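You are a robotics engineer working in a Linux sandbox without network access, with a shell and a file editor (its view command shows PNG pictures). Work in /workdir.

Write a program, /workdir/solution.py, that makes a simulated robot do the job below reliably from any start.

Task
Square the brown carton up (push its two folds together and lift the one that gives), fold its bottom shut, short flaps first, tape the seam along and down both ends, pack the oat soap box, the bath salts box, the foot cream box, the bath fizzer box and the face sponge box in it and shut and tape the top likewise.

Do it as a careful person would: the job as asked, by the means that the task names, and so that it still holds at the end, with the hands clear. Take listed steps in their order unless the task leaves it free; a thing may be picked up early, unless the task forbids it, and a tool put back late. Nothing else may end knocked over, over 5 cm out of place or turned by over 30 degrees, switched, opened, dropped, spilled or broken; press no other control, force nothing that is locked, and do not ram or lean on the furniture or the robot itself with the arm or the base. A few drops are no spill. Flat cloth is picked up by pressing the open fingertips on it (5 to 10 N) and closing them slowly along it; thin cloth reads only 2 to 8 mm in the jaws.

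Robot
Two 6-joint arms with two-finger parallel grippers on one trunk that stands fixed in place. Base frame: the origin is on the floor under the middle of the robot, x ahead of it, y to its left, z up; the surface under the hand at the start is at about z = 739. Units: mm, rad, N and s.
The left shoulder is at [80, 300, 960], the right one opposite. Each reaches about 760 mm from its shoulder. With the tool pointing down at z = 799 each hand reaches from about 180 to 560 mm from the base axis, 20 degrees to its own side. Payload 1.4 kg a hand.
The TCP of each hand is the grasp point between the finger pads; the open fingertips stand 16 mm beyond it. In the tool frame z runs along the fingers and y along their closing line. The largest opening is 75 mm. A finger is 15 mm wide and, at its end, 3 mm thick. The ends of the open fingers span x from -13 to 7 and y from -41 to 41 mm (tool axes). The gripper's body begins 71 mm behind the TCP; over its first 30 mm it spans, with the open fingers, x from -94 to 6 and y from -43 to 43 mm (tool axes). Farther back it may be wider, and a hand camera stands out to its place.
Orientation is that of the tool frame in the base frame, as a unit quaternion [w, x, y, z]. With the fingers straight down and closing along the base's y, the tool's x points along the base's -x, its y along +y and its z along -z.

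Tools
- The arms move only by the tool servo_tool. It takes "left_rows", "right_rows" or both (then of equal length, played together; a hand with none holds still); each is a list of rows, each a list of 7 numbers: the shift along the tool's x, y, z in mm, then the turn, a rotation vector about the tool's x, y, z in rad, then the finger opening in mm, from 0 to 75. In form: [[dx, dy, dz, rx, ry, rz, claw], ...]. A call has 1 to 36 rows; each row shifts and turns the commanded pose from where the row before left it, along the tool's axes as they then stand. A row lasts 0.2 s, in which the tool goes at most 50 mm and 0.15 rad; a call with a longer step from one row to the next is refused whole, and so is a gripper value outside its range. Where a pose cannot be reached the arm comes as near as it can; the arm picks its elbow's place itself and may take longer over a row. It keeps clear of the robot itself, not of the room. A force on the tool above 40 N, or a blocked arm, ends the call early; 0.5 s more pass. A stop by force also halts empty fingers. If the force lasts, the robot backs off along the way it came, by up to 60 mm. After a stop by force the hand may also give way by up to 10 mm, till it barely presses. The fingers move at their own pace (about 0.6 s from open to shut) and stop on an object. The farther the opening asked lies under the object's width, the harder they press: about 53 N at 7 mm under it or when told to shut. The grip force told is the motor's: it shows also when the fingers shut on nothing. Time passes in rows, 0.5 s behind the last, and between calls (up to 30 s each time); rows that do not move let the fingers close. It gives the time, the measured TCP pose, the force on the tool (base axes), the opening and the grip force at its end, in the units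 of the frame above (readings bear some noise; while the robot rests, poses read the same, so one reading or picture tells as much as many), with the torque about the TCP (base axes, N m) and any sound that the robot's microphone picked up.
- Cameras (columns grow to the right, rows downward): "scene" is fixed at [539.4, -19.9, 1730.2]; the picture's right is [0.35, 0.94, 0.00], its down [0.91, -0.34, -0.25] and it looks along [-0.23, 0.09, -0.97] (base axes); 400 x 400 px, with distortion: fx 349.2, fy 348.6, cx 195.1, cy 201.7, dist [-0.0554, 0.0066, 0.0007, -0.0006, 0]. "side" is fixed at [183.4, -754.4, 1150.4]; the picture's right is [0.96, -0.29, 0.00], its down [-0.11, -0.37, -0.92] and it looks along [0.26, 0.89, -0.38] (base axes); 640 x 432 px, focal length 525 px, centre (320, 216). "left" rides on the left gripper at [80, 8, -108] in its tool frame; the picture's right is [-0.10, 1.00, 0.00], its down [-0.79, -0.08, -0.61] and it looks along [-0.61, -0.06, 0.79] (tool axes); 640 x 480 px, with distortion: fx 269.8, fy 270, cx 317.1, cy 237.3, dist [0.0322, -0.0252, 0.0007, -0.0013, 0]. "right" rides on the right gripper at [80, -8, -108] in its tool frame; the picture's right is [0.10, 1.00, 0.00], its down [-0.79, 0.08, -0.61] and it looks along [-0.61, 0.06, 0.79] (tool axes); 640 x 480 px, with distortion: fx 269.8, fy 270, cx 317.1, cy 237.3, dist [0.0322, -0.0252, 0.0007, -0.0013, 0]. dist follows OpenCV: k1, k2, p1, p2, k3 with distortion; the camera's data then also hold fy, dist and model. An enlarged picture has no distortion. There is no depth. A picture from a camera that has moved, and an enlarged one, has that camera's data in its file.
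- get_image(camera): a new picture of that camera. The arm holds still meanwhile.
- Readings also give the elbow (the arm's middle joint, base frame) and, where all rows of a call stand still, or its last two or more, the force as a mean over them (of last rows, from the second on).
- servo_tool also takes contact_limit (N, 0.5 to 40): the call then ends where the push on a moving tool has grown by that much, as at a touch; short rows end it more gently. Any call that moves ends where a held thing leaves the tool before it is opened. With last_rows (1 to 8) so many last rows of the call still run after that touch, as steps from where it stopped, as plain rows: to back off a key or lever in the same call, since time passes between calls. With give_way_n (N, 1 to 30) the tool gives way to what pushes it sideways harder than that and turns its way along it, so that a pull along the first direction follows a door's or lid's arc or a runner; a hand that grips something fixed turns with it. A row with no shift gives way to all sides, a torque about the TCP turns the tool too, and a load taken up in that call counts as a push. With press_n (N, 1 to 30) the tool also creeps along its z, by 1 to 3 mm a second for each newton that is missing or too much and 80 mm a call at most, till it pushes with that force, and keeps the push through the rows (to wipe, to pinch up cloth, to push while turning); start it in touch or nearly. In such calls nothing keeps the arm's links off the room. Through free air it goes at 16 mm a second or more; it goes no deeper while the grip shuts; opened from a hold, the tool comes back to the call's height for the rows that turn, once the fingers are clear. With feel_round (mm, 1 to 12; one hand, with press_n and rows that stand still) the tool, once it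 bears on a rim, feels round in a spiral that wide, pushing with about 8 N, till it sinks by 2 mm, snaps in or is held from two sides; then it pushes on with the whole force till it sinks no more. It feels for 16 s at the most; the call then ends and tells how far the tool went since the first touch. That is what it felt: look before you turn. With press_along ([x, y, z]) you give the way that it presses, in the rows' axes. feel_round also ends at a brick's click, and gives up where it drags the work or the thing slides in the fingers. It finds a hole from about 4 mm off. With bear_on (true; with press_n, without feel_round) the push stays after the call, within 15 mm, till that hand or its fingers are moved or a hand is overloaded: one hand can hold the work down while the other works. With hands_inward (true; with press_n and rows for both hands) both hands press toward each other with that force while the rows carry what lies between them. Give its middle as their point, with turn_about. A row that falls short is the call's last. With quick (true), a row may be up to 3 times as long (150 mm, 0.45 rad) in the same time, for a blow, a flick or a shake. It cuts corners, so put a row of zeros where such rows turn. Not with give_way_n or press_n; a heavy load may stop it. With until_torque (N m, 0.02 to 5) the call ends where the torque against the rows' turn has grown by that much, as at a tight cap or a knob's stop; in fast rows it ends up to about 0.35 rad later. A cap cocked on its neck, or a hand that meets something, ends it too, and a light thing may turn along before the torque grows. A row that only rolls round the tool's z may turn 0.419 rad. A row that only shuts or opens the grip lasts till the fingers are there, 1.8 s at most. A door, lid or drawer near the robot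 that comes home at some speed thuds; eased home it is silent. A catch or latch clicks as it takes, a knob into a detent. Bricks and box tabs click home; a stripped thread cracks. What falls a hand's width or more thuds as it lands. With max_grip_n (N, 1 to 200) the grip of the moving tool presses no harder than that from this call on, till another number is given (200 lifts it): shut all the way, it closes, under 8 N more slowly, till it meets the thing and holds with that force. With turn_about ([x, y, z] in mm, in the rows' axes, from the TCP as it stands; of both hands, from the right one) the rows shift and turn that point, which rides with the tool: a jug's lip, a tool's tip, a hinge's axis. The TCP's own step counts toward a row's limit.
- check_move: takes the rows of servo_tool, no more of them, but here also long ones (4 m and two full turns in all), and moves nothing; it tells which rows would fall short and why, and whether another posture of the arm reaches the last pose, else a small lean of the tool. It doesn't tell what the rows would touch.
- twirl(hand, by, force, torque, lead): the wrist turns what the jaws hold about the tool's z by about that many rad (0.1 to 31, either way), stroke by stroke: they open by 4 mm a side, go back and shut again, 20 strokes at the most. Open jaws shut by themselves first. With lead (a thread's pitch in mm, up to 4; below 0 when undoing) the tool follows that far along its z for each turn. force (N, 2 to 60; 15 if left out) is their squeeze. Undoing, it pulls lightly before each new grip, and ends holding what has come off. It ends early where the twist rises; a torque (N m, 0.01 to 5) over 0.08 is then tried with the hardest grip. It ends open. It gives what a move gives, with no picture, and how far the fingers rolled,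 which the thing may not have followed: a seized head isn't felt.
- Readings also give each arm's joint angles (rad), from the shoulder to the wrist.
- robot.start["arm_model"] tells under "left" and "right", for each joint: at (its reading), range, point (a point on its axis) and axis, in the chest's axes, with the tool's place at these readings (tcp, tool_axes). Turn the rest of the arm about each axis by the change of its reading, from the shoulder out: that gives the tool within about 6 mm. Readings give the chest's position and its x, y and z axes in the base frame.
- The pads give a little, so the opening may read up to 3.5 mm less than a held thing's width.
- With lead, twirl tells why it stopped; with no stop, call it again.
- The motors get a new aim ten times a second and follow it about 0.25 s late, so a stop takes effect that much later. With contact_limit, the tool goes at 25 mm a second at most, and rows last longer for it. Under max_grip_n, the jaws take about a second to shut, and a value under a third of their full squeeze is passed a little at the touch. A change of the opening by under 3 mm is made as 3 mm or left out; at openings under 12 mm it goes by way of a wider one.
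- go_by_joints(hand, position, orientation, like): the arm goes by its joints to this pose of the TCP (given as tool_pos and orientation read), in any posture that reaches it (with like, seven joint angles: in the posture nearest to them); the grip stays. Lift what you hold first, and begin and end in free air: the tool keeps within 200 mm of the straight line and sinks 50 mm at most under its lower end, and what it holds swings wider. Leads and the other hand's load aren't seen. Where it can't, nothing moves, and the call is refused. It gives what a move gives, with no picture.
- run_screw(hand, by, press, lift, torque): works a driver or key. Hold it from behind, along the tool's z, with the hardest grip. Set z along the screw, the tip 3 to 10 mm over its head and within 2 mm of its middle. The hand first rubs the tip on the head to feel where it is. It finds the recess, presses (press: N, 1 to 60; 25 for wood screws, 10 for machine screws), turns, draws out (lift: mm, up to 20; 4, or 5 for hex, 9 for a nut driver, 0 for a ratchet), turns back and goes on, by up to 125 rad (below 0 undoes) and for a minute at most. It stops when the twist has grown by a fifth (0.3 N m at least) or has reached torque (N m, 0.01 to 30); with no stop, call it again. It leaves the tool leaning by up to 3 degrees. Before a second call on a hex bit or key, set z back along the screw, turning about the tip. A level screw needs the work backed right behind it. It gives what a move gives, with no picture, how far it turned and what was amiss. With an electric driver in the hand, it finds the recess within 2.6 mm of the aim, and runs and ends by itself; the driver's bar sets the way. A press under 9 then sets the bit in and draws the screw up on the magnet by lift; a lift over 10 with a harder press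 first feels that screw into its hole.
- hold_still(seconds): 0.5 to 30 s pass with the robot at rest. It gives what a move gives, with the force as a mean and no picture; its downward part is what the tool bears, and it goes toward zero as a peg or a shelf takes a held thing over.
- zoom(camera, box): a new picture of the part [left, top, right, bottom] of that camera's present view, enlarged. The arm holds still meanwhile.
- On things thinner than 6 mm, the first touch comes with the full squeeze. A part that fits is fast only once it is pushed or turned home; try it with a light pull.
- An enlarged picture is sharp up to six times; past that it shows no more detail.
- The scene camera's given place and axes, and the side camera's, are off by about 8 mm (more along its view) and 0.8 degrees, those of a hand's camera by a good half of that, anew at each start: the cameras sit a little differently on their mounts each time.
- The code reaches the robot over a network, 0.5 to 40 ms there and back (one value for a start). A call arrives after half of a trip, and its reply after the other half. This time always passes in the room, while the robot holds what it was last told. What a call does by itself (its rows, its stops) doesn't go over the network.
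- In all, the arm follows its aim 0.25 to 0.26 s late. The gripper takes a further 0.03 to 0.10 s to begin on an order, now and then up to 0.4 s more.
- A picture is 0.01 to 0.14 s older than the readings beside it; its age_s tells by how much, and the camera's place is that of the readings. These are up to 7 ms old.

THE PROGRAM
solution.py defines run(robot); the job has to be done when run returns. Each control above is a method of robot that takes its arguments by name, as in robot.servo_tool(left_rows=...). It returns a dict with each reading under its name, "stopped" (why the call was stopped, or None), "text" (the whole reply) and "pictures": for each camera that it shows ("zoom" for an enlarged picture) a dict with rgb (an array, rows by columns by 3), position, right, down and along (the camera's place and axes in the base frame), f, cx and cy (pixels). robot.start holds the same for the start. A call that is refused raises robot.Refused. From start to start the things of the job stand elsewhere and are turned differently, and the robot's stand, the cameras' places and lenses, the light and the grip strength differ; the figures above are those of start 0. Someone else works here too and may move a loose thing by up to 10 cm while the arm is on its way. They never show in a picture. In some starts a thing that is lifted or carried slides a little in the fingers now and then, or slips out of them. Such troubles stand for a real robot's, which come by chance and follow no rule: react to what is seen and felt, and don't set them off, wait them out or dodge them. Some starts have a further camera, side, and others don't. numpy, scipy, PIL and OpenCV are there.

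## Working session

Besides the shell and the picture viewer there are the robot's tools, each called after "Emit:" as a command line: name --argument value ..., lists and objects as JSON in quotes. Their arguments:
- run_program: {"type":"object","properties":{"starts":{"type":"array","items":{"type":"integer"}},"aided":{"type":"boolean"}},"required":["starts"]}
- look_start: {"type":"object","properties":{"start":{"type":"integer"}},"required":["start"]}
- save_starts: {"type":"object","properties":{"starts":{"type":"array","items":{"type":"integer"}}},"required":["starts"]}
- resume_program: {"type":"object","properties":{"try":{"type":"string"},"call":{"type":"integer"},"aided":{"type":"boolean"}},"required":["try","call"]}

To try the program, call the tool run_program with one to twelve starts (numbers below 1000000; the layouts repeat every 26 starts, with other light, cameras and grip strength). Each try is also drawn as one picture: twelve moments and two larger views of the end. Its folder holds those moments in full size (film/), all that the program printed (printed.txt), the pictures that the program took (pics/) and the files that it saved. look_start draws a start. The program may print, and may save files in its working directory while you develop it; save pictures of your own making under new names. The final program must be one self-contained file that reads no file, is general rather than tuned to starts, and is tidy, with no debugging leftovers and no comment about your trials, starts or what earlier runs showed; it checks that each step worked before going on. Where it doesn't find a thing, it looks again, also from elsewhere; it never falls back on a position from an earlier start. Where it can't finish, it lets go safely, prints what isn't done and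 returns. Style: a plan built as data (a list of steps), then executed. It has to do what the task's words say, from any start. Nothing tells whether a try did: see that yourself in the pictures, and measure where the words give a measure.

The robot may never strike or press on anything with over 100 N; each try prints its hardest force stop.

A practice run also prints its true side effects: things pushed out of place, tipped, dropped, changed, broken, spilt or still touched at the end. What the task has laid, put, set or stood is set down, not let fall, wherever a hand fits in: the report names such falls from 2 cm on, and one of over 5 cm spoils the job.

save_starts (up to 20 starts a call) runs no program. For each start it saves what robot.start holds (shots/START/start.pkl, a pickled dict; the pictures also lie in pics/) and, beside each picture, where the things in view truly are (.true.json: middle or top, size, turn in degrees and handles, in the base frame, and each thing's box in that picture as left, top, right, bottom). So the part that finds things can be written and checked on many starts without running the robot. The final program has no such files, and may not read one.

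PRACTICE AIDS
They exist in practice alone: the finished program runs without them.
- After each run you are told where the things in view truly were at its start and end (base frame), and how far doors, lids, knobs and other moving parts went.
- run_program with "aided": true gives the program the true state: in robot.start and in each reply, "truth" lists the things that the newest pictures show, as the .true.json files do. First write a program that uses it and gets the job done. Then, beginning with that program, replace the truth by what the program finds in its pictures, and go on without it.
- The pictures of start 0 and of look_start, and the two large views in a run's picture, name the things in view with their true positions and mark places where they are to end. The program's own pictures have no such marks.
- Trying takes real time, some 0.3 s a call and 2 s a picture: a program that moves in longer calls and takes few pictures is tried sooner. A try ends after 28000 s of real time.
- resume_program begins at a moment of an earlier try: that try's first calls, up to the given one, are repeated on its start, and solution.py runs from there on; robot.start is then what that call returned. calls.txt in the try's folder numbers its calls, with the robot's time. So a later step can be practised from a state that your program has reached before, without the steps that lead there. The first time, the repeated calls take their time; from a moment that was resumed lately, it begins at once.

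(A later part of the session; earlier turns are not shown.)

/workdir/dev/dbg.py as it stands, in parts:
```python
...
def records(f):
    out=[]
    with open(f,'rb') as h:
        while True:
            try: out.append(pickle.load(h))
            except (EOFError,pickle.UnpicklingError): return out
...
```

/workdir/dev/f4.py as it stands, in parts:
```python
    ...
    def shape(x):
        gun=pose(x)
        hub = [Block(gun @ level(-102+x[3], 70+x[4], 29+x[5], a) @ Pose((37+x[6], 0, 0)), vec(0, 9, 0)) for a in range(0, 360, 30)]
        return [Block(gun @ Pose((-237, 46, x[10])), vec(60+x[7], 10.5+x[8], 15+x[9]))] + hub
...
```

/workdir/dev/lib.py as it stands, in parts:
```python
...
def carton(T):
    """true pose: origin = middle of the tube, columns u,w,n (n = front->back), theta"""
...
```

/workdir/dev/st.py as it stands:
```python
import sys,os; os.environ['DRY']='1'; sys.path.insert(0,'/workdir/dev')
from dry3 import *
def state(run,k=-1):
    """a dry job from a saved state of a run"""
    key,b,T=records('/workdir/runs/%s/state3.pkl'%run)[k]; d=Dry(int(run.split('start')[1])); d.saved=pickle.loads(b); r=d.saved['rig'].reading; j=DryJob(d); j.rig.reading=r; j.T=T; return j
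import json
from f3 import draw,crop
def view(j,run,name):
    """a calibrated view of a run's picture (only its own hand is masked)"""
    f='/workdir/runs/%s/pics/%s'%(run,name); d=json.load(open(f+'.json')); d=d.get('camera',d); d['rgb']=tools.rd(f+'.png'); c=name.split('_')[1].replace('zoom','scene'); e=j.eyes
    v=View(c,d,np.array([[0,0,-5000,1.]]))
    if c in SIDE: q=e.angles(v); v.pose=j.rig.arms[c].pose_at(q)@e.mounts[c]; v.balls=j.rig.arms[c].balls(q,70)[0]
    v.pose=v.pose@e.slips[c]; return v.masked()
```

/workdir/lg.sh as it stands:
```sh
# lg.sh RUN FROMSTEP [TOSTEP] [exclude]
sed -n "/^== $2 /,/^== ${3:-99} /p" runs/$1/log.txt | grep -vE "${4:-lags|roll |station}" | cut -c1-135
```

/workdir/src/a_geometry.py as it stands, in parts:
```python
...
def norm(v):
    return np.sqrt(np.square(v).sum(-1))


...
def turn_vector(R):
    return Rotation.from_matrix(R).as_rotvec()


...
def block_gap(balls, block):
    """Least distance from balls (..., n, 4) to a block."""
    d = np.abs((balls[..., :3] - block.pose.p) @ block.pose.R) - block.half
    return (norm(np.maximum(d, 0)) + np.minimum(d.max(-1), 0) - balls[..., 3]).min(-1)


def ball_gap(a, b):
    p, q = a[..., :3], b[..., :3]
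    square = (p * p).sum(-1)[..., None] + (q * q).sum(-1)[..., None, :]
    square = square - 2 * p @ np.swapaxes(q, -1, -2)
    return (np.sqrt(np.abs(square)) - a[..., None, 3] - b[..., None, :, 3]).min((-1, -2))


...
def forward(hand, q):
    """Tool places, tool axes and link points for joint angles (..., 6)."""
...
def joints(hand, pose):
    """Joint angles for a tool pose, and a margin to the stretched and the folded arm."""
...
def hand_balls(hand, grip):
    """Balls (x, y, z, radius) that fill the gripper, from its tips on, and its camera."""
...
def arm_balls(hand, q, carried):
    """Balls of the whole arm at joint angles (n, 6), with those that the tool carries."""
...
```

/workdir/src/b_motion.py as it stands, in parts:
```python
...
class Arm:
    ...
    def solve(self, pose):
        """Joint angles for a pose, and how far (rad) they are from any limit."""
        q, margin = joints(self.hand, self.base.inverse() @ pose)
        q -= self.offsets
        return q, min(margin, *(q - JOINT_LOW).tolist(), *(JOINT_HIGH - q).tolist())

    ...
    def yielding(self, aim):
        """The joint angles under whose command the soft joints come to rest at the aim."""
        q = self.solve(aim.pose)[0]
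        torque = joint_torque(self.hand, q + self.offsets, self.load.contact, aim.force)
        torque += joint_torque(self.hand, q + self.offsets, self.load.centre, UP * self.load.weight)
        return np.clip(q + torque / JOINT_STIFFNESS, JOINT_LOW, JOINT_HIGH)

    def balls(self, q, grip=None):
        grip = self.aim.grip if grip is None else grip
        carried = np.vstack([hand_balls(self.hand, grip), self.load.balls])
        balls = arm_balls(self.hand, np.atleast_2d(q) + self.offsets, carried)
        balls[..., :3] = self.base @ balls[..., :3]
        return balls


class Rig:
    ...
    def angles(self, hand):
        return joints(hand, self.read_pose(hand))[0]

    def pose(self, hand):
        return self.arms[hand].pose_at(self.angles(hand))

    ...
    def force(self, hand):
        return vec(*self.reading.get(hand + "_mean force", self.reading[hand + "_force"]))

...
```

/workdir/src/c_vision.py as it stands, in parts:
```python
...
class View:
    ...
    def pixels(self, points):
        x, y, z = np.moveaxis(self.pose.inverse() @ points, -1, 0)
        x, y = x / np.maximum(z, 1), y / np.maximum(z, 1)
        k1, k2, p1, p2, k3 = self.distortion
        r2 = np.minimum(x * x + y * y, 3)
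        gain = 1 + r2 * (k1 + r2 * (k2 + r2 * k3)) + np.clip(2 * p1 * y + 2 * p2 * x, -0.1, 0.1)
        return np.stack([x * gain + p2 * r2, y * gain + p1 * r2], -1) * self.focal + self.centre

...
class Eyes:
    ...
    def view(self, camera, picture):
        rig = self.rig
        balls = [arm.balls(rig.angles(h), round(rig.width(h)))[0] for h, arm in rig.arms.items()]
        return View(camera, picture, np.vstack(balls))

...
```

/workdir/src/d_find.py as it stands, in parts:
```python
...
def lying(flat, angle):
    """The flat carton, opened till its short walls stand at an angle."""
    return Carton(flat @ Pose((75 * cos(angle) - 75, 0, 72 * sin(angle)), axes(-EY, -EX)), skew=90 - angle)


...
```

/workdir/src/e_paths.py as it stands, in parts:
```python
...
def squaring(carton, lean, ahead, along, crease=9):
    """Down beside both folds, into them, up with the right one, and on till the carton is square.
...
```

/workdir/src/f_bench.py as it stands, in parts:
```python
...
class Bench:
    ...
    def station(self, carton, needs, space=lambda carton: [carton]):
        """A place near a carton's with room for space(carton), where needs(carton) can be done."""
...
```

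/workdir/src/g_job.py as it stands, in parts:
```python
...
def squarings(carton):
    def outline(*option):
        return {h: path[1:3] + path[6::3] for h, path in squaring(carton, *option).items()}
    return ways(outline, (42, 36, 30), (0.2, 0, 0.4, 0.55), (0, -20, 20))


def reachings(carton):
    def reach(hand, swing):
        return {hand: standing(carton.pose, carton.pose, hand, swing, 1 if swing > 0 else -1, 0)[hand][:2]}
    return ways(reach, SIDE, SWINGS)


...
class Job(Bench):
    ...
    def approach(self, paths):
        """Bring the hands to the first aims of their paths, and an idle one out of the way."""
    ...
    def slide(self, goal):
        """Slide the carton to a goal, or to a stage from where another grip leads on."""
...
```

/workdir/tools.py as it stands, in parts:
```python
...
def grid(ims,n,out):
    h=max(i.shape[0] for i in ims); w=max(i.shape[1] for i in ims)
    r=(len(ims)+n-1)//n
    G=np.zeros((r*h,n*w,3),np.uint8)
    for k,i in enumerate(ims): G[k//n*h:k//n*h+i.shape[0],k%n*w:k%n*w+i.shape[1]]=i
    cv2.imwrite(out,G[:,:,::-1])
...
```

```bash
cd /workdir && cat dev/dbg.py | head -70; sed -n 1,40p tools.py
```

```text
import sys,os,glob,pickle,time,copy; sys.path[:0]=['/workdir/src','/workdir/dev','/workdir']
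from c_vision import *
from lib import carton as _carton
np.set_printoptions(precision=1,suppress=True,linewidth=170)
DRY=bool(os.environ.get('DRY'))
import b_motion as _b
_new=_b.Load.__new__
_b.Load.__new__=lambda c,*a,**k:_new(c,*(a if len(a)!=4 else (('tape gun','handle')*(a[1]>3),Pose(),*a)),**k)
_b.Arm.push,_b.Arm.astray=ZERO,False
def records(f):
    out=[]
    with open(f,'rb') as h:
        while True:
            try: out.append(pickle.load(h))
            except (EOFError,pickle.UnpicklingError): return out
class Spy:
    """wraps the robot: keeps truth, reports odd texts, saves state for resuming"""
    def __init__(s,robot):
        s._r=robot; s.Refused=robot.Refused; s.T={}; s.keep=None; s.start=robot.start; s.n=0
        if 'left_tool_pos' not in s.start: s.start=robot.hold_still(seconds=.5)
        s._note(s.start); s.last=s.start
    def __reduce__(s): return (int,())
    def _note(s,r):
        if r.get('truth'): s.T={**s.T,**{t['name'].replace('brown carton ',''):t for t in r['truth']}}
    @staticmethod
    def key(r): return (r['clock'],*r['left_tool_pos'],*r['right_tool_pos'])
    def saved(s):
        if DRY: return s._r.saved
        key=s.key(s.start)
        if key[0]<1: return None
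        for f in sorted(glob.glob('/workdir/runs/*/state3.pkl'))[::-1]:
            K=[(k,b) for k,b,T in records(f) if -.45<=key[0]-k[0]<35 and np.abs(np.array(k[1:])-key[1:]).max()<2.0]
            if K: return pickle.loads(K[-1][1])
        print('no saved state')
    def save(s,now=False):
        if now and s.keep and not DRY:
            with open('state3.pkl','ab') as f: pickle.dump((s.key(s.last),pickle.dumps(s.keep()),s.T),f)
    def __getattr__(s,n):
        f=getattr(s._r,n)
        def g(**k):
            s.n+=1
            r=f(**k)
            if 'left_tool_pos' in r: s.last=r
            if n=='servo_tool':
                s.T={}
                for l in r['text'].split('\n'):
                    if l and not l.startswith(('left_','right_','clock','chest','heard: rip')) and 'joints allow' not in l and 'stops so far' not in l: print('  >>',l[:250])
            s._note(r); return r
        return g
def true_carton(T,end):
    """Carton from truth; end=-1: z toward the bottom end, +1: toward the top end"""
    from d_find import Carton
    c,R,th,o=_carton(T); z=R[:,1]*end; x=-R[:,0]; e='bottom' if end<0 else 'top'
    names=['left','front','right','back'] if end<0 else ['left','back','right','front']
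    return Carton(Pose(c,axes(z,x)),tuple(T.get('%s %s flap'%(n,e),{}).get('now',np.nan) for n in names),90*(end>0),(th-90)*end)
def st(rig,n='',hands=SIDE):
    if DRY: return
    T=rig.robot.T; o=[n]
    for h in hands: o.append('%s e%s F%s w%.0f'%(h[0].upper(),np.round(rig.pose(h)@rig.arms[h].load.contact-rig.arms[h].aim.pose@rig.arms[h].load.contact).astype(int),np.round(rig.force(h)).astype(int),rig.width(h)))
    try:
        c,R,th,_=_carton(T); o.append('c%s az%d w%d th%.1f'%(np.round(c).astype(int),heading(-R[:,0]),np.degrees(np.arcsin(np.clip(R[2,1],-1,1))),th))
    except Exception: pass
    o.append(' '.join('%s%d'%(''.join(x[0] for x in k.replace('back','kack').split()[:2]),round(T[k]['now'])) for k in sorted(T,key=lambda k:k.split()[::-1]) if 'flap' in k and abs(T[k]['now'])>1))
    print(*o,flush=True)
def snap(rig,n,hands=SIDE,at=None,span=450):
    T={}
    if at is not None and 'side' in rig.cams:
        v=View('side',rig.cams['side'],None); h=min(215,span/2*v.focal[0]/norm(at-v.pose.p)); u,w=np.clip(v.pixels(at),h,v.size-h)
        rig.robot.zoom(camera='side',box=[int(u-h),int(w-h),int(u+h),int(w+h)]); T=rig.robot.T
    rig.robot.get_image(camera='scene'); st(rig,n,hands)
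import json,pickle,cv2,numpy as np
def load(s): return pickle.load(open(f'/workdir/shots/{s}/start.pkl','rb'))
def truth(s):
    T={}
    for c in ['side','left','right','scene']:
        try: d=json.load(open(f'/workdir/shots/{s}/pics/000_{c}.true.json'))
        except Exception: continue
        for t in d['things']: T[t['name']]=t
    return T
def grid(ims,n,out):
    h=max(i.shape[0] for i in ims); w=max(i.shape[1] for i in ims)
    r=(len(ims)+n-1)//n
    G=np.zeros((r*h,n*w,3),np.uint8)
    for k,i in enumerate(ims): G[k//n*h:k//n*h+i.shape[0],k%n*w:k%n*w+i.shape[1]]=i
    cv2.imwrite(out,G[:,:,::-1])
def rd(p): return cv2.imread(p)[:,:,::-1].copy()
if __name__=='__main__':
    import sys
    n=int(sys.argv[1]); sc=float(sys.argv[2])
    ims=[]
    for p in sys.argv[3:]:
        i=rd(p); i=cv2.resize(i,None,fx=sc,fy=sc,interpolation=cv2.INTER_AREA if sc<1 else cv2.INTER_CUBIC)
        cv2.putText(i,p.split('/')[-1][:-4],(3,14),0,0.5,(255,255,0),1); ims.append(i)
    grid(ims,n,'/workdir/v/a.png')
```

```bash
cd /workdir
ls runs/085_start14/film runs/085_start14/pics | tr '\n' ' '; grep -h "  >>" runs/085_start{11,20}/log.txt | cut -c1-260 | head -5; for n in 19 23 17; do echo "### $n"; sh lg.sh 085_start$n 1 3 "lags|saw|station|slide|^push|^square the" | cut -c1-130 | head -14; done
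```

```text
runs/085_start14/film: 00_0s.png 01_14s.png 02_29s.png 03_45s.png 04_59s.png 05_98s.png 06_118s.png 07_123s.png 08_147s.png 09_166s.png 10_189s.png 11_189s.png  runs/085_start14/pics: 000_left.json 000_left.png 000_right.json 000_right.png 000_scene.json 000_scene.png 000_side.json 000_side.png 005_zoom.json 005_zoom.png 006_zoom.json 006_zoom.png 007_zoom.json 007_zoom.png 009_left.json 009_left.png 012_left.json 012_left.png 014_left.json 014_left.png 017_left.json 017_left.png 019_left.json 019_left.png 022_left.json 022_left.png 024_left.json 024_left.png 027_left.json 027_left.png 029_right.json 029_right.png 032_right.json 032_right.png 034_right.json 034_right.png 037_right.json 037_right.png 039_right.json 039_right.png 042_right.json 042_right.png 044_right.json 044_right.png 047_right.json 047_right.png 052_zoom.json 052_zoom.png 053_left.json 053_left.png 059_zoom.json 059_zoom.png 060_scene.json 060_scene.png 061_zoom.json 061_zoom.png 062_left.json 062_left.png 063_right.json 063_right.png 065_zoom.json 065_zoom.png 066_scene.json 066_scene.png 067_zoom.json 067_zoom.png 068_left.json 068_left.png 069_right.json 069_right.png 077_zoom.json 077_zoom.png 078_left.json 078_left.png 079_right.json 079_right.png 096_zoom.json 096_zoom.png 097_left.json 097_left.png 098_right.json 098_right.png 105_scene.json 105_scene.png 106_zoom.json 106_zoom.png 107_scene.json 107_scene.png 108_zoom.json 108_zoom.png 109_left.json 109_left.png 110_right.json 110_right.png   >> right hand out of reach, approached as far as the arm can: row 1 (row 1: the arm would meet the robot's body; short by 11.0 mm and 0.052 rad)
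  >> right hand out of reach, approached as far as the arm can: row 8 (row 8: the arm would meet the robot's body; short by 7.0 mm and 0.0 rad)
  >> right hand out of reach, approached as far as the arm can: row 3 (row 3: the arm would meet the robot's body; short by 5.0 mm and 0.017 rad)
  >> right hand out of reach, approached as far as the arm can: row 1 (row 1: the arm would meet the robot's body; short by 15.0 mm and 0.07 rad)
### 19
== 1 push the carton's folds (96 s, #41)
  squaring 0.16 (30 0.4 -20) 
  >> stopped in row 4 (left hand): the force on the tool passed its limit at 71 N (the readings are from after the stop); the comm
  tips [185.4   3.1 -24.3] [-210.5   -0.   -25.3] [575, 310, 293, 289]
#107 L e[0 0 0] F[ 0 -1  0] w0 R e[0 0 0] F[0 1 0] w14 c[484  84 746] az121 w0 th2.0 
  squaring 0.21 (30 0.55 -20) 
  >> stopped in row 2 (left hand): the force on the tool passed its limit at 56 N (the readings are from after the stop); the comm
  tips [205.2   2.7 -21.1] [-208.5   -1.4  -23.6] [575, 310, 293, 289]
#125 L e[0 0 0] F[-2  0  1] w0 R e[0 0 0] F[0 0 0] w14 c[484  84 746] az121 w0 th2.0 
  squaring 0.20 (30 0.55 -20) 
  >> stopped in row 3 (left hand): the force on the tool passed its limit at 55 N (the readings are from after the stop); the comm
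  tips [207.1   4.8 -19.9] [-206.9   -1.7  -23. ] [575, 310, 293, 289]
#143 L e[0 0 0] F[-3  1  4] w0 R e[0 0 0] F[-1  0  0] w14 c[484  84 746] az121 w0 th2.0 
STOPPED
### 23
== 1 push the carton's folds (92 s, #41)
  squaring 0.21 (30 0.55 -20) 
  shut  ([11.  0.  2.] [ 6. 11. -3.] 364 13.2) 
#61 shut L e[-1 -9  4] F[-8 14  1] w0 R e[-5  9  2] F[  7 -14   3] w13 c[490 141 737] az120 w0 th2.0 
== 2 square the carton up (156 s, #73)
  squaring 0.07 (30 0.4 -20) 
  >> stopped in row 9 (left hand): the force on the tool passed its limit at 40 N (the readings are from after the stop); the comm
  tips [190.2  43.8 -26.2] [-172.8  -47.2  -31. ] [575, 319, 276, 113]
#76 L e[0 0 0] F[-2  0  1] w0 R e[0 0 0] F[-1 -1  0] w35 c[473 181 779] az117 w0 th37.2 
  squaring 0.02 (30 0.4 -20) 
  >> stopped in row 3 (left hand): the force on the tool passed its limit at 59 N (the readings are from after the stop); the comm
  tips [187.8  40.7 -24.3] [-165.3  -41.4  -31.2] [575, 319, 113]
#93 L e[0 0 0] F[0 0 0] w0 R e[0 0 0] F[-1  0  0] w35 c[472 183 775] az116 w0 th33.4 
  squaring -0.02 (30 0.4 -20) 
### 17
== 1 push the carton's folds (95 s, #41)
  squaring -0.03 (30 0.55 -20) 
  >> stopped in row 10 (left hand): the force on the tool passed its limit at 40 N (the readings are from after the stop); the com
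  tips [196.7  -0.1 -29.8] [-208.1   -8.5  -22.9] [575, 310, 276, 113]
#71 L e[0 0 0] F[-8  6 20] w0 R e[0 0 0] F[-3 -4  9] w14 c[490  75 739] az115 w0 th2.0 
  squaring -0.03 (30 0.55 -20) 
  >> stopped in row 4 (left hand): the force on the tool passed its limit at 45 N (the readings are from after the stop); the comm
  tips [186.4   1.8 -25.5] [-209.    -8.5  -25.1] [575, 310, 293, 289]
#88 L e[0 0 0] F[0 0 0] w0 R e[0 0 0] F[0 0 0] w14 c[495  69 739] az115 w0 th2.0 
  squaring 0.03 (30 0.2 -20) 
  shut  ([ 1. -1. -0.] [ 2.  7. -1.] 364 12.9) 
#119 shut L e[ 1 -8  1] F[-7 15  3] w0 R e[-4  9  2] F[  8 -16   5] w13 c[479  60 739] az117 w0 th2.0 
== 2 square the carton up (279 s, #131)
  squaring -0.12 (30 0.55 20) 
```

```bash
cd /workdir && python3 tools.py 2 0.9 runs/085_start14/pics/060_scene.png runs/085_start14/film/05_98s.png
```

```text
(no output)
```

View /workdir/v/a.png

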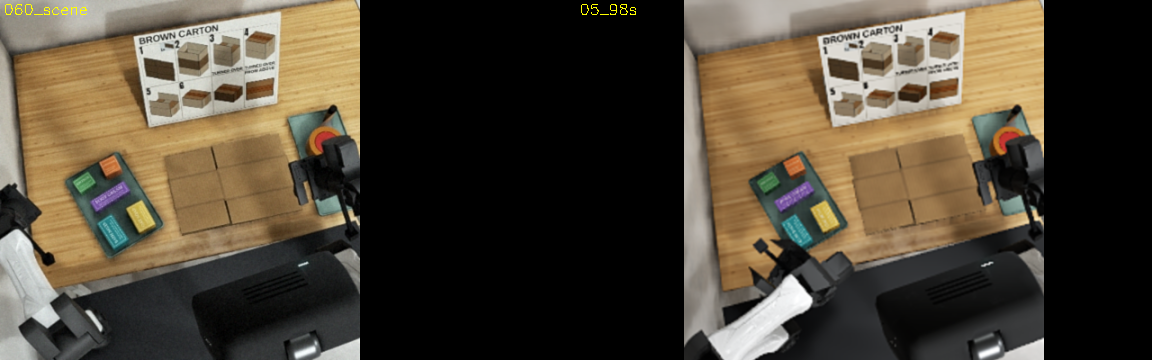

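```bash
cd /workdir && ls runs/085_start14; sed -n '55,59p' runs/085_start14/calls.txt | cut -c1-200; cd dev; cat > t.py <<'E'
from st import *
j=state('085_start14',1); rig=j.rig; W=rig.blocks['wall']; print('wall y at x=0:',(W.pose@vec(-(W.pose.p[0]),-200,0)),rig.arms['left'].offsets*57)
old=rig.route
def route(h,g,grip,ig):
    w=old(h,g,grip,ig); 
    if h=='left':
      for a,b in zip(w,w[1:]):
        for q in np.linspace(a,b,5): bl=rig.arms[h].balls(q); print((q*57.3).round(),forward(h,q)[2][1].round(),'wall %d'%block_gap(bl,W)[0])
    return w
rig.route=route
g=j.station(j.carton,lambda carton: [squarings(carton), reachings(lying(carton.flat, 90))],lambda carton: [carton, lying(carton.flat, 98)])
j.carry=lambda p,s:j.approach(p); j.see_carton=lambda:0
j.slide(g.pose)
E
python3 t.py
```

```text
calls.txt
film
film.png
log.txt
pics
printed.txt
solution.py
state3.pkl
views.pkl
55 122.8 s get_image
56 123.9 s servo_tool
57 126.1 s servo_tool
58 127.0 s servo_tool
59 135.5 s servo_tool
wall y at x=0: [-12.4 475.  694.1] [ 0.5  0.4 -0.4 -1.9  2.9 -5.7]
  station 0.03 (419 -164 74.6 54) cpu5
  slide 0.31 (419,-163/74 ([25. -3.  0.] [1. 0. 0.] ((0 25 0) (0 10 0)))) cpu5
[ 109.  -17.  152.   77.  141. -109.] [  78.  353. 1213.] wall 82
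[ 100.  -20.  151.   75.  140. -101.] [  73.  369. 1208.] wall 67
[ 92. -23. 150.  74. 138. -92.] [  63.  383. 1203.] wall 53
[ 84. -26. 149.  72. 137. -84.] [  50.  396. 1197.] wall 41
[ 76. -29. 148.  70. 135. -76.] [  34.  406. 1190.] wall 31
[ 76. -29. 148.  70. 135. -76.] [  34.  406. 1190.] wall 31
[ 63. -18. 135.  62. 124. -53.] [  32.  355. 1211.] wall 83
[ 50.  -7. 122.  53. 113. -30.] [  53.  309. 1222.] wall 128
[ 37.   5. 109.  45. 102.  -7.] [  93.  275. 1223.] wall 149
[24. 16. 96. 37. 91. 16.] [ 144.  262. 1214.] wall 149
[24. 16. 96. 37. 91. 16.] [ 144.  262. 1214.] wall 149
[29. 20. 95. 35. 90. 13.] [ 158.  246. 1207.] wall 155
[33. 25. 94. 34. 88. 10.] [ 170.  229. 1199.] wall 161
[37. 29. 93. 33. 87.  7.] [ 179.  209. 1190.] wall 168
[41. 34. 92. 31. 86.  5.] [ 186.  189. 1179.] wall 174Traceback (most recent call last):
  File "/workdir/dev/t.py", line 13, in <module>
    j.slide(g.pose)
    ~~~~~~~^^^^^^^^
  File "/workdir/src/g_job.py", line 175, in slide
    self.carry(paths, [carton.at(state.pose) for state in carton.course(last, 2)[:0:-1]])
    ~~~~~~~~~~^^^^^^^^^^^^^^^^^^^^^^^^^^^^^^^^^^^^^^^^^^^^^^^^^^^^^^^^^^^^^^^^^^^^^^^^^^^
  File "/workdir/dev/t.py", line 12, in <lambda>
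    j.carry=lambda p,s:j.approach(p); j.see_carton=lambda:0
                       ~~~~~~~~~~^^^
  File "/workdir/src/g_job.py", line 110, in approach
    rig.travel(h, path[0])
    ~~~~~~~~~~^^^^^^^^^^^^
  File "/workdir/src/b_motion.py", line 298, in travel
    self.resync(hand)
    ~~~~~~~~~~~^^^^^^
  File "/workdir/src/b_motion.py", line 158, in resync
    self.reading = self.robot.go_by_joints(hand=hand, position=arm.command.p.tolist(),
                   ^^^^^^^^^^^^^^^^^^^^^^^
  File "/workdir/dev/dbg.py", line 39, in __getattr__
    f=getattr(s._r,n)
AttributeError: 'Dry' object has no attribute 'go_by_joints'
```

```bash
cd /workdir && cd dev; cat > t.py <<'E'
from st import *
j=state('085_start14',1); rig=j.rig; W=rig.blocks['wall']
R=records('/workdir/runs/085_start14/views.pkl'); I=[]
for r in [r for r in R if r[0]=='failed'][:2]:
    q=rig.arms['left'].solve(r[6]['left'])[0]; print((q*57.3).round(),forward('left',q)[2][1].round(),block_gap(rig.arms['left'].balls(q),W))
for nm in ('000_side','060_scene'):
    v=view(j,'085_start14',nm); im=v.rgb.copy()
    for z in (739,1200):
        for x in range(-200,1000,25):
            p=W.pose@vec(x-W.pose.p[0],-200,0); p[2]=z; u=v.pixels(p); cv2.circle(im,(int(u[0]),int(u[1])),1+(x==0)*2,(255,0,0),-1)
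    if 'scene' in nm:
        r=[r for r in R if r[0]=='failed'][0]
        for b in rig.arms['left'].balls(rig.arms['left'].solve(r[6]['left'])[0])[0][-16:]: u=v.pixels(b[:3]); cv2.circle(im,(int(u[0]),int(u[1])),int(b[3]*349/norm(b[:3]-v.pose.p)),(0,255,0))
    I.append(im)
tools.grid(I,2,'/workdir/v/a.png')
E
python3 t.py; grep -n -A22 "def peer" ../src/c_vision.py
```

```text
[-24.  -7. 119.  36.  67.  13.] [  50.  296. 1222.] [-14.7]
[-27.  -7.  84.  80.  65.   9.] [  50.  295. 1222.] [-8.3]
158:    def peer(self, hand, target, distance, slants=(0, 35), near=()):
159-        """Point a hand's camera at a target, at a slant from the vertical within a range."""
160-        mount = self.mounts[hand]
161-
162-        def over(R):
163-            sight = R @ mount.R @ unit((0, -0.35, 1))
164-            if cos(slants[1]) <= -sight[2] <= cos(slants[0]):
165-                return {hand: [Aim(Pose(target - sight * distance - R @ mount.p, R), 75, ZERO, near)]}
166-
167-        paths = self.rig.best(over, zip(TURNS), least=0.05)[2]
168-        if paths:
169-            self.rig.travel(hand, paths[hand][0])
170-        else:
171-            self.rig.park(hand)
172-
173-    def watch(self, target, span=460, hands=SIDE):
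174-        """Views of a place from the scene camera and, from beside its sight, the empty hands."""
175-        way = self.scene.pose.p - target
176-        sight = Block(Pose(target + way / 2, axes(way, EX)), vec(span / 3, span / 3, norm(way) / 2))
177-        hands = [h for h in hands if not self.rig.arms[h].load.weight]
178-        for h in sorted(hands, key=lambda h: norm(self.rig.pose(h).p - target)):
179-            self.peer(h, target, span, (30, 65), [sight])
180-        return [self.look("scene", target, span), *map(self.look, hands)]Traceback (most recent call last):
  File "/workdir/dev/t.py", line 7, in <module>
    v=view(j,'085_start14',nm); im=v.rgb.copy()
  File "/workdir/dev/st.py", line 13, in view
    v.pose=v.pose@e.slips[c]; return v.masked()
                  ~~~~~~~^^^
KeyError: 'side'
```

View /workdir/v/a.png

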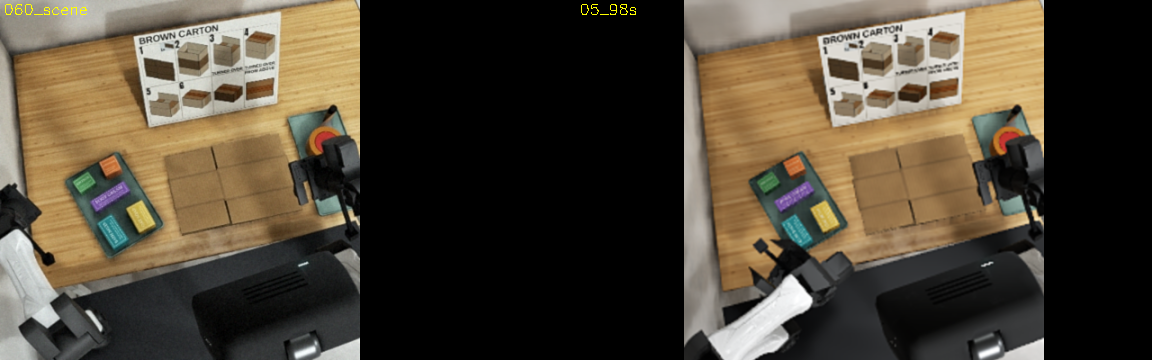

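```bash
cd /workdir && for r in runs/085_start*/ runs/084_start*/; do sed -n '1,/^== 1\|not to be/p' $r/log.txt | grep ">>" | sed "s|^|$(basename $r) |; s/out of reach, approached as far as the arm can//" | cut -c1-170; done; grep -c go_by runs/085_start*/calls.txt | sed 's/runs.085_//; s/.calls.txt//' | tr '\n' ' '; grep -h "out of reach" runs/085_start*/log.txt | sed -E 's/.*\(row [0-9]+: //; s/; short.*//' | sort | uniq -c; sed -n '48,57p' runs/085_start14/calls.txt | tr '\n' ';'
```

```text
085_start14   >> left hand : row 26 (row 26: the arm would meet the robot's body; short by 8.0 mm and 0.122 rad)
start11:1 start14:1 start15:0 start17:0 start18:0 start19:0 start20:1 start22:1 start23:0 start24:0       8 the arm would meet the robot's body
48 118.3 s get_image;49 118.4 s get_image;50 122.5 s servo_tool;51 122.6 s zoom;52 122.6 s get_image;53 122.7 s zoom;54 122.7 s get_image;55 122.8 s get_image;56 123.9 s servo_tool;57 126.1 s servo_tool;
```

```bash
cd /workdir/dev; cat > t.py <<'E'
from st import *
def rep(arm,q,grip,t):
    b=arm_balls(arm.hand,np.atleast_2d(q),hand_balls(arm.hand,grip)); hb=b[:,:-16]; S=SHOULDER*(1,SIDE[arm.hand],1)
    base=np.array([[[*(S-z*UP),40] for z in (0,30,60)]])
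    g=[block_gap(hb[:,i:i+1],ROBOT_BLOCKS[0])[0] for i in range(hb.shape[1])]
    print(t,(q*57.3).round(),'deck %d (ball %d of %d) links-deck %d base %d upper %d'%(min(g),np.argmin(g),len(g),block_gap(b[:,-11:],ROBOT_BLOCKS[0])[0],ball_gap(hb,base)[0],ball_gap(hb,b[:,-16:-11])[0]))
j=state('085_start14',1); a=j.rig.arms['left']; rep(a,a.joints(),75,'14 aim'); rep(a,j.rig.angles('left'),75,'14 real')
for n,k in ((20,0),(11,2)):
    j=state('085_start%d'%n,1); c=[r for r in records('/workdir/runs/085_start%d/views.pkl'%n) if r[0]=='failed'][0][3]; a=j.rig.arms['right']
    for i,aim in enumerate(squaring(c,30,.55,20)['right'][:7]): rep(a,a.yielding(aim),aim.grip,(n,i))
for n,o in ((19,(30,.4,-20)),(17,(30,.55,-20)),(23,(30,.4,-20))):
    j=state('085_start%d'%n,1); r=[r for r in records('/workdir/runs/085_start%d/views.pkl'%n) if r[0]=='failed'][0]; a=j.rig.arms['left']
    for i,aim in enumerate(squaring(r[3],*o)['left'][:4]):
        q=a.yielding(aim); rep(a,q,aim.grip,(n,i))
    p,R,_=forward('left',q+1e-5*np.eye(7,6,-1)); J=np.array([[*((p[i]-p[0])/1e-2),*(turn_vector(R[i]@R[0].T)/1e-5)] for i in range(1,7)]); print('  N per Nm',norm(np.linalg.inv(J)[:3].T).round(1))
E
python3 t.py
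```

```text
14 aim [ 109.  -17.  152.   77.  141. -109.] deck 12 (ball 29 of 53) links-deck 59 base 16 upper 35
14 real [ 72. -20. 138.  80. 136. -79.] deck 71 (ball 29 of 53) links-deck 131 base 50 upper 60
(20, 0) [-39.   8. 142.   8.  56.  -5.] deck -2 (ball 52 of 53) links-deck 127 base 108 upper 153
(20, 1) [-37.  23. 147. -12.  59.  -3.] deck 8 (ball 52 of 53) links-deck 64 base 121 upper 162
(20, 2) [-36.  23. 147. -11.  57.  -2.] deck 6 (ball 52 of 53) links-deck 64 base 117 upper 161
(20, 3) [-33.  24. 149.  -5.  42.   1.] deck -14 (ball 52 of 53) links-deck 60 base 82 upper 152
(20, 4) [-32.  17. 149.  -2.  40.   3.] deck -16 (ball 52 of 53) links-deck 78 base 77 upper 146
(20, 5) [-31.   8. 150.   3.  42.   6.] deck -15 (ball 52 of 53) links-deck 100 base 68 upper 130
(20, 6) [-27.  -0. 149.   6.  47.  10.] deck -7 (ball 52 of 53) links-deck 124 base 71 upper 122
(11, 0) [-42.   8. 142.   5.  57.  -0.] deck -2 (ball 52 of 53) links-deck 122 base 109 upper 154
(11, 1) [-39.  24. 147. -15.  60.   2.] deck 10 (ball 52 of 53) links-deck 59 base 122 upper 162
(11, 2) [-39.  24. 148. -14.  59.   3.] deck 9 (ball 52 of 53) links-deck 58 base 119 upper 162
(11, 3) [-35.  25. 149. -10.  43.   6.] deck -10 (ball 52 of 53) links-deck 55 base 91 upper 156
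(11, 4) [-35.  17. 149.  -7.  42.   8.] deck -6 (ball 52 of 53) links-deck 74 base 87 upper 152
(11, 5) [-33.   9. 150.  -1.  44.  10.] deck -5 (ball 52 of 53) links-deck 96 base 79 upper 137
(11, 6) [-30.   1. 149.   2.  49.  14.] deck 1 (ball 52 of 53) links-deck 120 base 82 upper 130
(19, 0) [ -6.   2. 150.  -3.  73.  36.] deck 26 (ball 52 of 53) links-deck 123 base 118 upper 145
(19, 1) [ -6.  23. 154. -25.  75.  36.] deck 22 (ball 52 of 53) links-deck 65 base 132 upper 147
(19, 2) [ -1.  24. 151. -29.  72.  40.] deck 41 (ball 52 of 53) links-deck 75 base 155 upper 157
(19, 3) [  1.  23. 149. -37.  62.  43.] deck 62 (ball 52 of 53) links-deck 86 base 173 upper 167
  N per Nm [3.7 5.4 4.2 6.  2.6 3. ]
(17, 0) [ -2.   6. 151. -16.  77.  35.] deck 44 (ball 52 of 53) links-deck 113 base 141 upper 150
(17, 1) [ -1.  27. 154. -37.  78.  36.] deck 46 (ball 52 of 53) links-deck 58 base 157 upper 152
(17, 2) [  3.  28. 151. -40.  76.  40.] deck 60 (ball 52 of 53) links-deck 68 base 179 upper 162
(17, 3) [  6.  27. 149. -47.  65.  42.] deck 72 (ball 52 of 53) links-deck 77 base 194 upper 171
  N per Nm [3.7 5.4 4.2 5.8 2.8 2.5]
(23, 0) [-26.  10. 144.  -0.  63.  13.] deck 29 (ball 52 of 53) links-deck 124 base 114 upper 158
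(23, 1) [-25.  28. 147. -20.  65.  13.] deck 33 (ball 52 of 53) links-deck 69 base 134 upper 168
(23, 2) [-21.  28. 147. -23.  62.  18.] deck 42 (ball 52 of 53) links-deck 76 base 141 upper 170
(23, 3) [-20.  28. 147. -22.  61.  18.] deck 41 (ball 52 of 53) links-deck 75 base 139 upper 169
  N per Nm [3.8 5.2 4.3 6.  1.8 3.9]
```

```bash
cd /workdir
for n in 15 18 22 24; do echo "### $n"; sh lg.sh 085_start$n 4 5 "lags|tips|^fold|^== |station" | sed 's/ w0//g; s/ th[0-9.]*//; s/sk[-0-9.]* //g' | cut -c1-140 | grep -v '^#[0-9]* L' | head -9; done
```

```text
### 15
 e short flaps 0.29 ((40 0) (15 0)) 
#154 in L e[20 20 46] F[-2  5 21] R e[-14 -39  23] F[-8 -9 26] c[432 -35 861] az80 w-89 kb-3 fb-8 lb54 rb15
   saw carton 420,-18 az79 f32,0,12,-2 q53 | err -1,0,1 a0.5 f31,-2,11,-3
   saw carton 421,-16 az79 f33,-1,11,-2 q53 | err -1,1,1 a0.1 f31,-2,11,-3
  slide 0.23 (420,-36/83 ([  0.   0. -22.] [1. 0. 0.] ((0 10 45) (0 10 45)))) 
   saw carton 426,-35 az87 f33,-1,11,-1 q53 | err -1,1,1 a1.1 f31,-2,11,-3
 e short flaps 0.50 ((15 0) (30 0)) 
#192 in L e[ 0 16 -3] F[ 0 -1  3] R e[  8 -20  27] F[-1 -2 16] c[452 -10 861] az87 w-89 kb-3 fb-1 lb130 rb14 ft-16 lt3
   saw carton 447,19 az89 f81,1,14,-3 q53 | err -3,1,1 a1.0 f78,-1,14,-3
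### 18
  slide 0.31 (422,3/95 ([  0.   0. -22.] [1. 0. 0.] ((0 10 45) (0 10 45)))) 
   saw carton 422,2 az85 f2,1,1,-4 q52 | err -2,-2,0 a0.0 f1,0,0,-3
 e short flaps 0.27 ((30 0) (40 0)) 
#271 in L e[20 19 46] F[-3  4 20] R e[ 12 -31  34] F[-4 -7 24] c[443   2 866] az85 w-88 kb-5 fb-4 lb60 rb58
   saw carton 424,10 az84 f35,1,33,-6 q56 | err -2,-1,0 a0.4 f35,-2,32,-5
   saw carton 424,11 az84 f36,1,32,-2 q57 | err -2,0,0 a0.3 f35,-2,32,-5
  slide 0.31 (423,-9/84 ([  0.   0. -22.] [1. 0. 0.] ((0 10 45) (0 10 45)))) 
   saw carton 425,-11 az84 f35,1,33,-3 q58 | err -3,-1,0 a0.5 f35,-2,32,-5
 e short flaps 0.41 ((15 0) (15 0)) 
### 22
 e short flaps 0.23 ((30 0) (40 0)) 
#92 in L e[ -4  36 -18] F[-1  0  1] R e[-11 -26 -16] F[1 0 1] c[ 426 -174  864] az81 w-90 kb-3 lb14 rb72
   saw carton 425,-173 az80 f13,2,57,-6 q58 | err -1,1,1 a-0.6 f14,-1,56,-3
   saw carton 424,-174 az81 f13,1,57,-6 q56 | err -1,0,1 a-0.3 f14,-1,56,-3
  slide 0.31 (454,-103/85 ([  0.   0. -22.] [1. 0. 0.] ((0 10 45) (0 10 45)))) 
   saw carton NOTHING 48
   saw carton 445,-105 az91 f14,1,58,-5 q58 | err 0,0,1 a0.5 f14,-1,56,-3
 e short flaps 0.28 ((40 15) (15 -15)) 
#136 in L e[-6 11 -7] F[ 0 -3  4] R e[ 3 -3  7] F[0 4 8] c[453 -96 864] az87 w-89 kb-4 lb144 rb143
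### 24
 e short flaps 0.27 ((30 0) (40 0)) 
#163 in L e[17 18 41] F[-4  4 20] R e[ -1 -10   4] F[-1  3  7] c[449  14 862] az84 w-89 kb-3 fb-1 lb55 rb128 lt-2 rt2
   saw carton 440,-24 az85 f31,-1,86,0 q58 | err 0,0,1 a0.2 f29,-1,84,-3
   saw carton 439,-24 az86 f31,-1,87,-1 q57 | err -1,1,1 a0.7 f29,-1,84,-3
 e short flaps 0.37 ((15 0) (15 0)) 
#188 in L e[0 0 6] F[ 2 -4  8] R e[-11 -15 -13] F[1 4 4] c[442 -36 864] az85 w-89 kb-3 fb-1 lb144 rb149 lt-1 rt1
   saw carton 367,-48 az59 f87,-2,91,-1 q60 | err 0,0,1 a-0.1 f86,-2,90,-3
```

```bash
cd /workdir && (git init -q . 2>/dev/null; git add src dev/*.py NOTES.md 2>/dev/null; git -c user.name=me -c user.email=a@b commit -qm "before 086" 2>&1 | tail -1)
F='s/ w0//g; s/ th[0-9.]*//; s/sk[-0-9.]* //g; s/saw carton/C/'; sh lg.sh 085_start24 5 6 "lags|tips|^fold|^== " | sed "$F" | grep -v '^#[0-9]* L' | tail -13 | head -9; echo; sh lg.sh 085_start22 16 17 "lags|tips|^fold|^== " | sed "$F" | grep -v '^#[0-9]* L' | tail -14 | head -9
```

```text
bash: line 753: git: command not found
#258 long L e[2 0 6] F[1 0 0] c[501 -55 865] az138 w-89 kb57 fb28 lb87 rb90 kt8 lt-1
   C 500,-55 az138 f85,28,92,46 q64 | err 0,1,1 a0.4 f86,28,90,45
   C 499,-54 az139 f85,28,92,46 q61 | err -1,1,1 a1.2 f86,28,90,45
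  station 0.20 (499 -53.6 140 0) 
  a long flap 0.60 (left 80 ([ 0.5  0.7 -0.5] 56.8)) 
#282 long L e[-2  5 -5] F[1 1 0] c[524 -59 865] az136 w-89 kb44 fb28 lb86 rb90 kt8 ft-2 lt-1
   C 508,-69 az145 f85,26,92,45 q61 | err 0,-1,1 a-0.3 f86,26,90,44
   C 507,-69 az146 f85,26,92,46 q59 | err -1,0,1 a0.2 f86,26,90,44
  station 0.25 (507 -68.7 146 0) 

  a long flap 0.69 (left 80 ([ 0.5 -0.7 -0.5] 56.8)) 
#951 long L e[ -5   5 -12] F[ 0  0 -1] c[ 471 -158  790] az127 w89 kb90 lb90 rb90 kt44 ft1 lt86 rt88
   C 470,-157 az128 f85,45,90,1 q62 | err -1,2,3 a0.8 f86,44,88,1
   C 470,-157 az128 f85,45,89,2 q62 | err -1,1,3 a1.4 f86,44,88,1
  station 0.19 (470 -157 129 0) 
  a long flap 0.70 (left 80 ([ 0.5 -0.7 -0.5] 56.8)) 
#975 long L e[ -4   7 -11] F[ 0 -2  0] c[ 474 -178  790] az131 w89 kb90 lb90 rb90 kt44 lt86 rt88
   C 474,-178 az130 f85,46,89,-1 q61 | err 0,0,3 a-0.8 f86,44,88,0
   C 472,-177 az131 f85,46,89,0 q61 | err -2,1,3 a-0.2 f86,44,88,0
```

```bash
cd /workdir && mkdir -p old && cp -r src old/src085; F='s/ w0//g; s/ th[0-9.]*//; s/sk[-0-9.]* //g; s/saw carton/C/; s/ w-*[0-9]* / /; s/ [lr][bt][0-9-]*//g'; for r in 085_start24 085_start22 085_start18 083_start1; do echo $r; grep -A1 "  a long flap" runs/$r/log.txt | grep -v '^--' | sed "$F" | paste - - | sed 's/a long flap//; s/#[0-9]* long//' | head -4; done
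```

```text
085_start24
   0.37 (left 0 ([ 0.   0.7 -0.7] 58)) 	 L e[-1 -3  9] F[-2  0  0] c[511 -42 868] az138 kb-3 fb42 ft-3
   0.74 (left 0 ([ 0.1 -1.  -0.3] 57.1)) 	 L e[2 0 6] F[1 0 0] c[501 -55 865] az138 kb57 fb28 kt8
   0.60 (left 80 ([ 0.5  0.7 -0.5] 56.8)) 	 L e[-2  5 -5] F[1 1 0] c[524 -59 865] az136 kb44 fb28 kt8 ft-2
   0.69 (left 80 ([ 0.5  0.7 -0.5] 56.8)) 	 L e[-1  6 -7] F[ 0 -2 -1] c[536 -70 865] az143 kb44 fb28 kt8 ft-2
085_start22
   0.41 (left 0 ([-0.1  0.9 -0.5] 65.1)) 	 L e[ 5 -1  7] F[ 2 -1  0] c[ 498 -105  864] az140 kb-3 fb56 ft2
   0.38 (left 80 ([-0.1 -0.9 -0.5] 65.1)) 	 L e[ 3 -1  6] F[ 0 -1  0] c[ 501 -108  864] az138 kb56 fb45 kt2
   0.39 (left 0 ([ 0.   0.7 -0.7] 58)) 	 L e[-5 -3 -2] F[-2  0 -1] c[ 464 -142  790] az128 kb90 kt57
   0.69 (left 80 ([ 0.5 -0.7 -0.5] 56.8)) 	 L e[ -5   5 -12] F[ 0  0 -1] c[ 471 -158  790] az127 kb90 kt44 ft1
085_start18
   0.43 (left 0 ([ 0.5  0.7 -0.5] 61)) 	 L e[ 2 -2  4] F[0 0 0] c[487 -37 868] az142 kb-6 fb58 ft2
   0.37 (left 80 ([-0.1 -0.9 -0.5] 65.1)) 	 L e[ 3 -2  7] F[0 1 0] c[488 -50 868] az139 kb51 fb44 kt8
083_start1
   0.44 (left 0 ([ 0.5  0.7 -0.5] 61)) 	 L e[1 0 5] F[-1  1  1] c[474 -65 856] az138 kb-2 fb59 ft1
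   0.39 (left 80 ([-0.1 -0.9 -0.5] 65.1)) 	 L e[ 3 -1  6] F[ 0 -1 -1] c[458 -78 856] az126 kb56 fb45 kt1
   0.44 (left 0 ([ 0.1  1.  -0.3] 57.1)) 	 L e[ 0 -1  5] F[ 0 -1 -1] c[516 -36 782] az144 kb90 fb90 kt58
   0.42 (left 80 ([-0.1 -0.9 -0.5] 65.1)) 	 L e[0 2 0] F[ 0  2 -2] c[515 -35 782] az145 kb90 fb90 kt45 ft56
```

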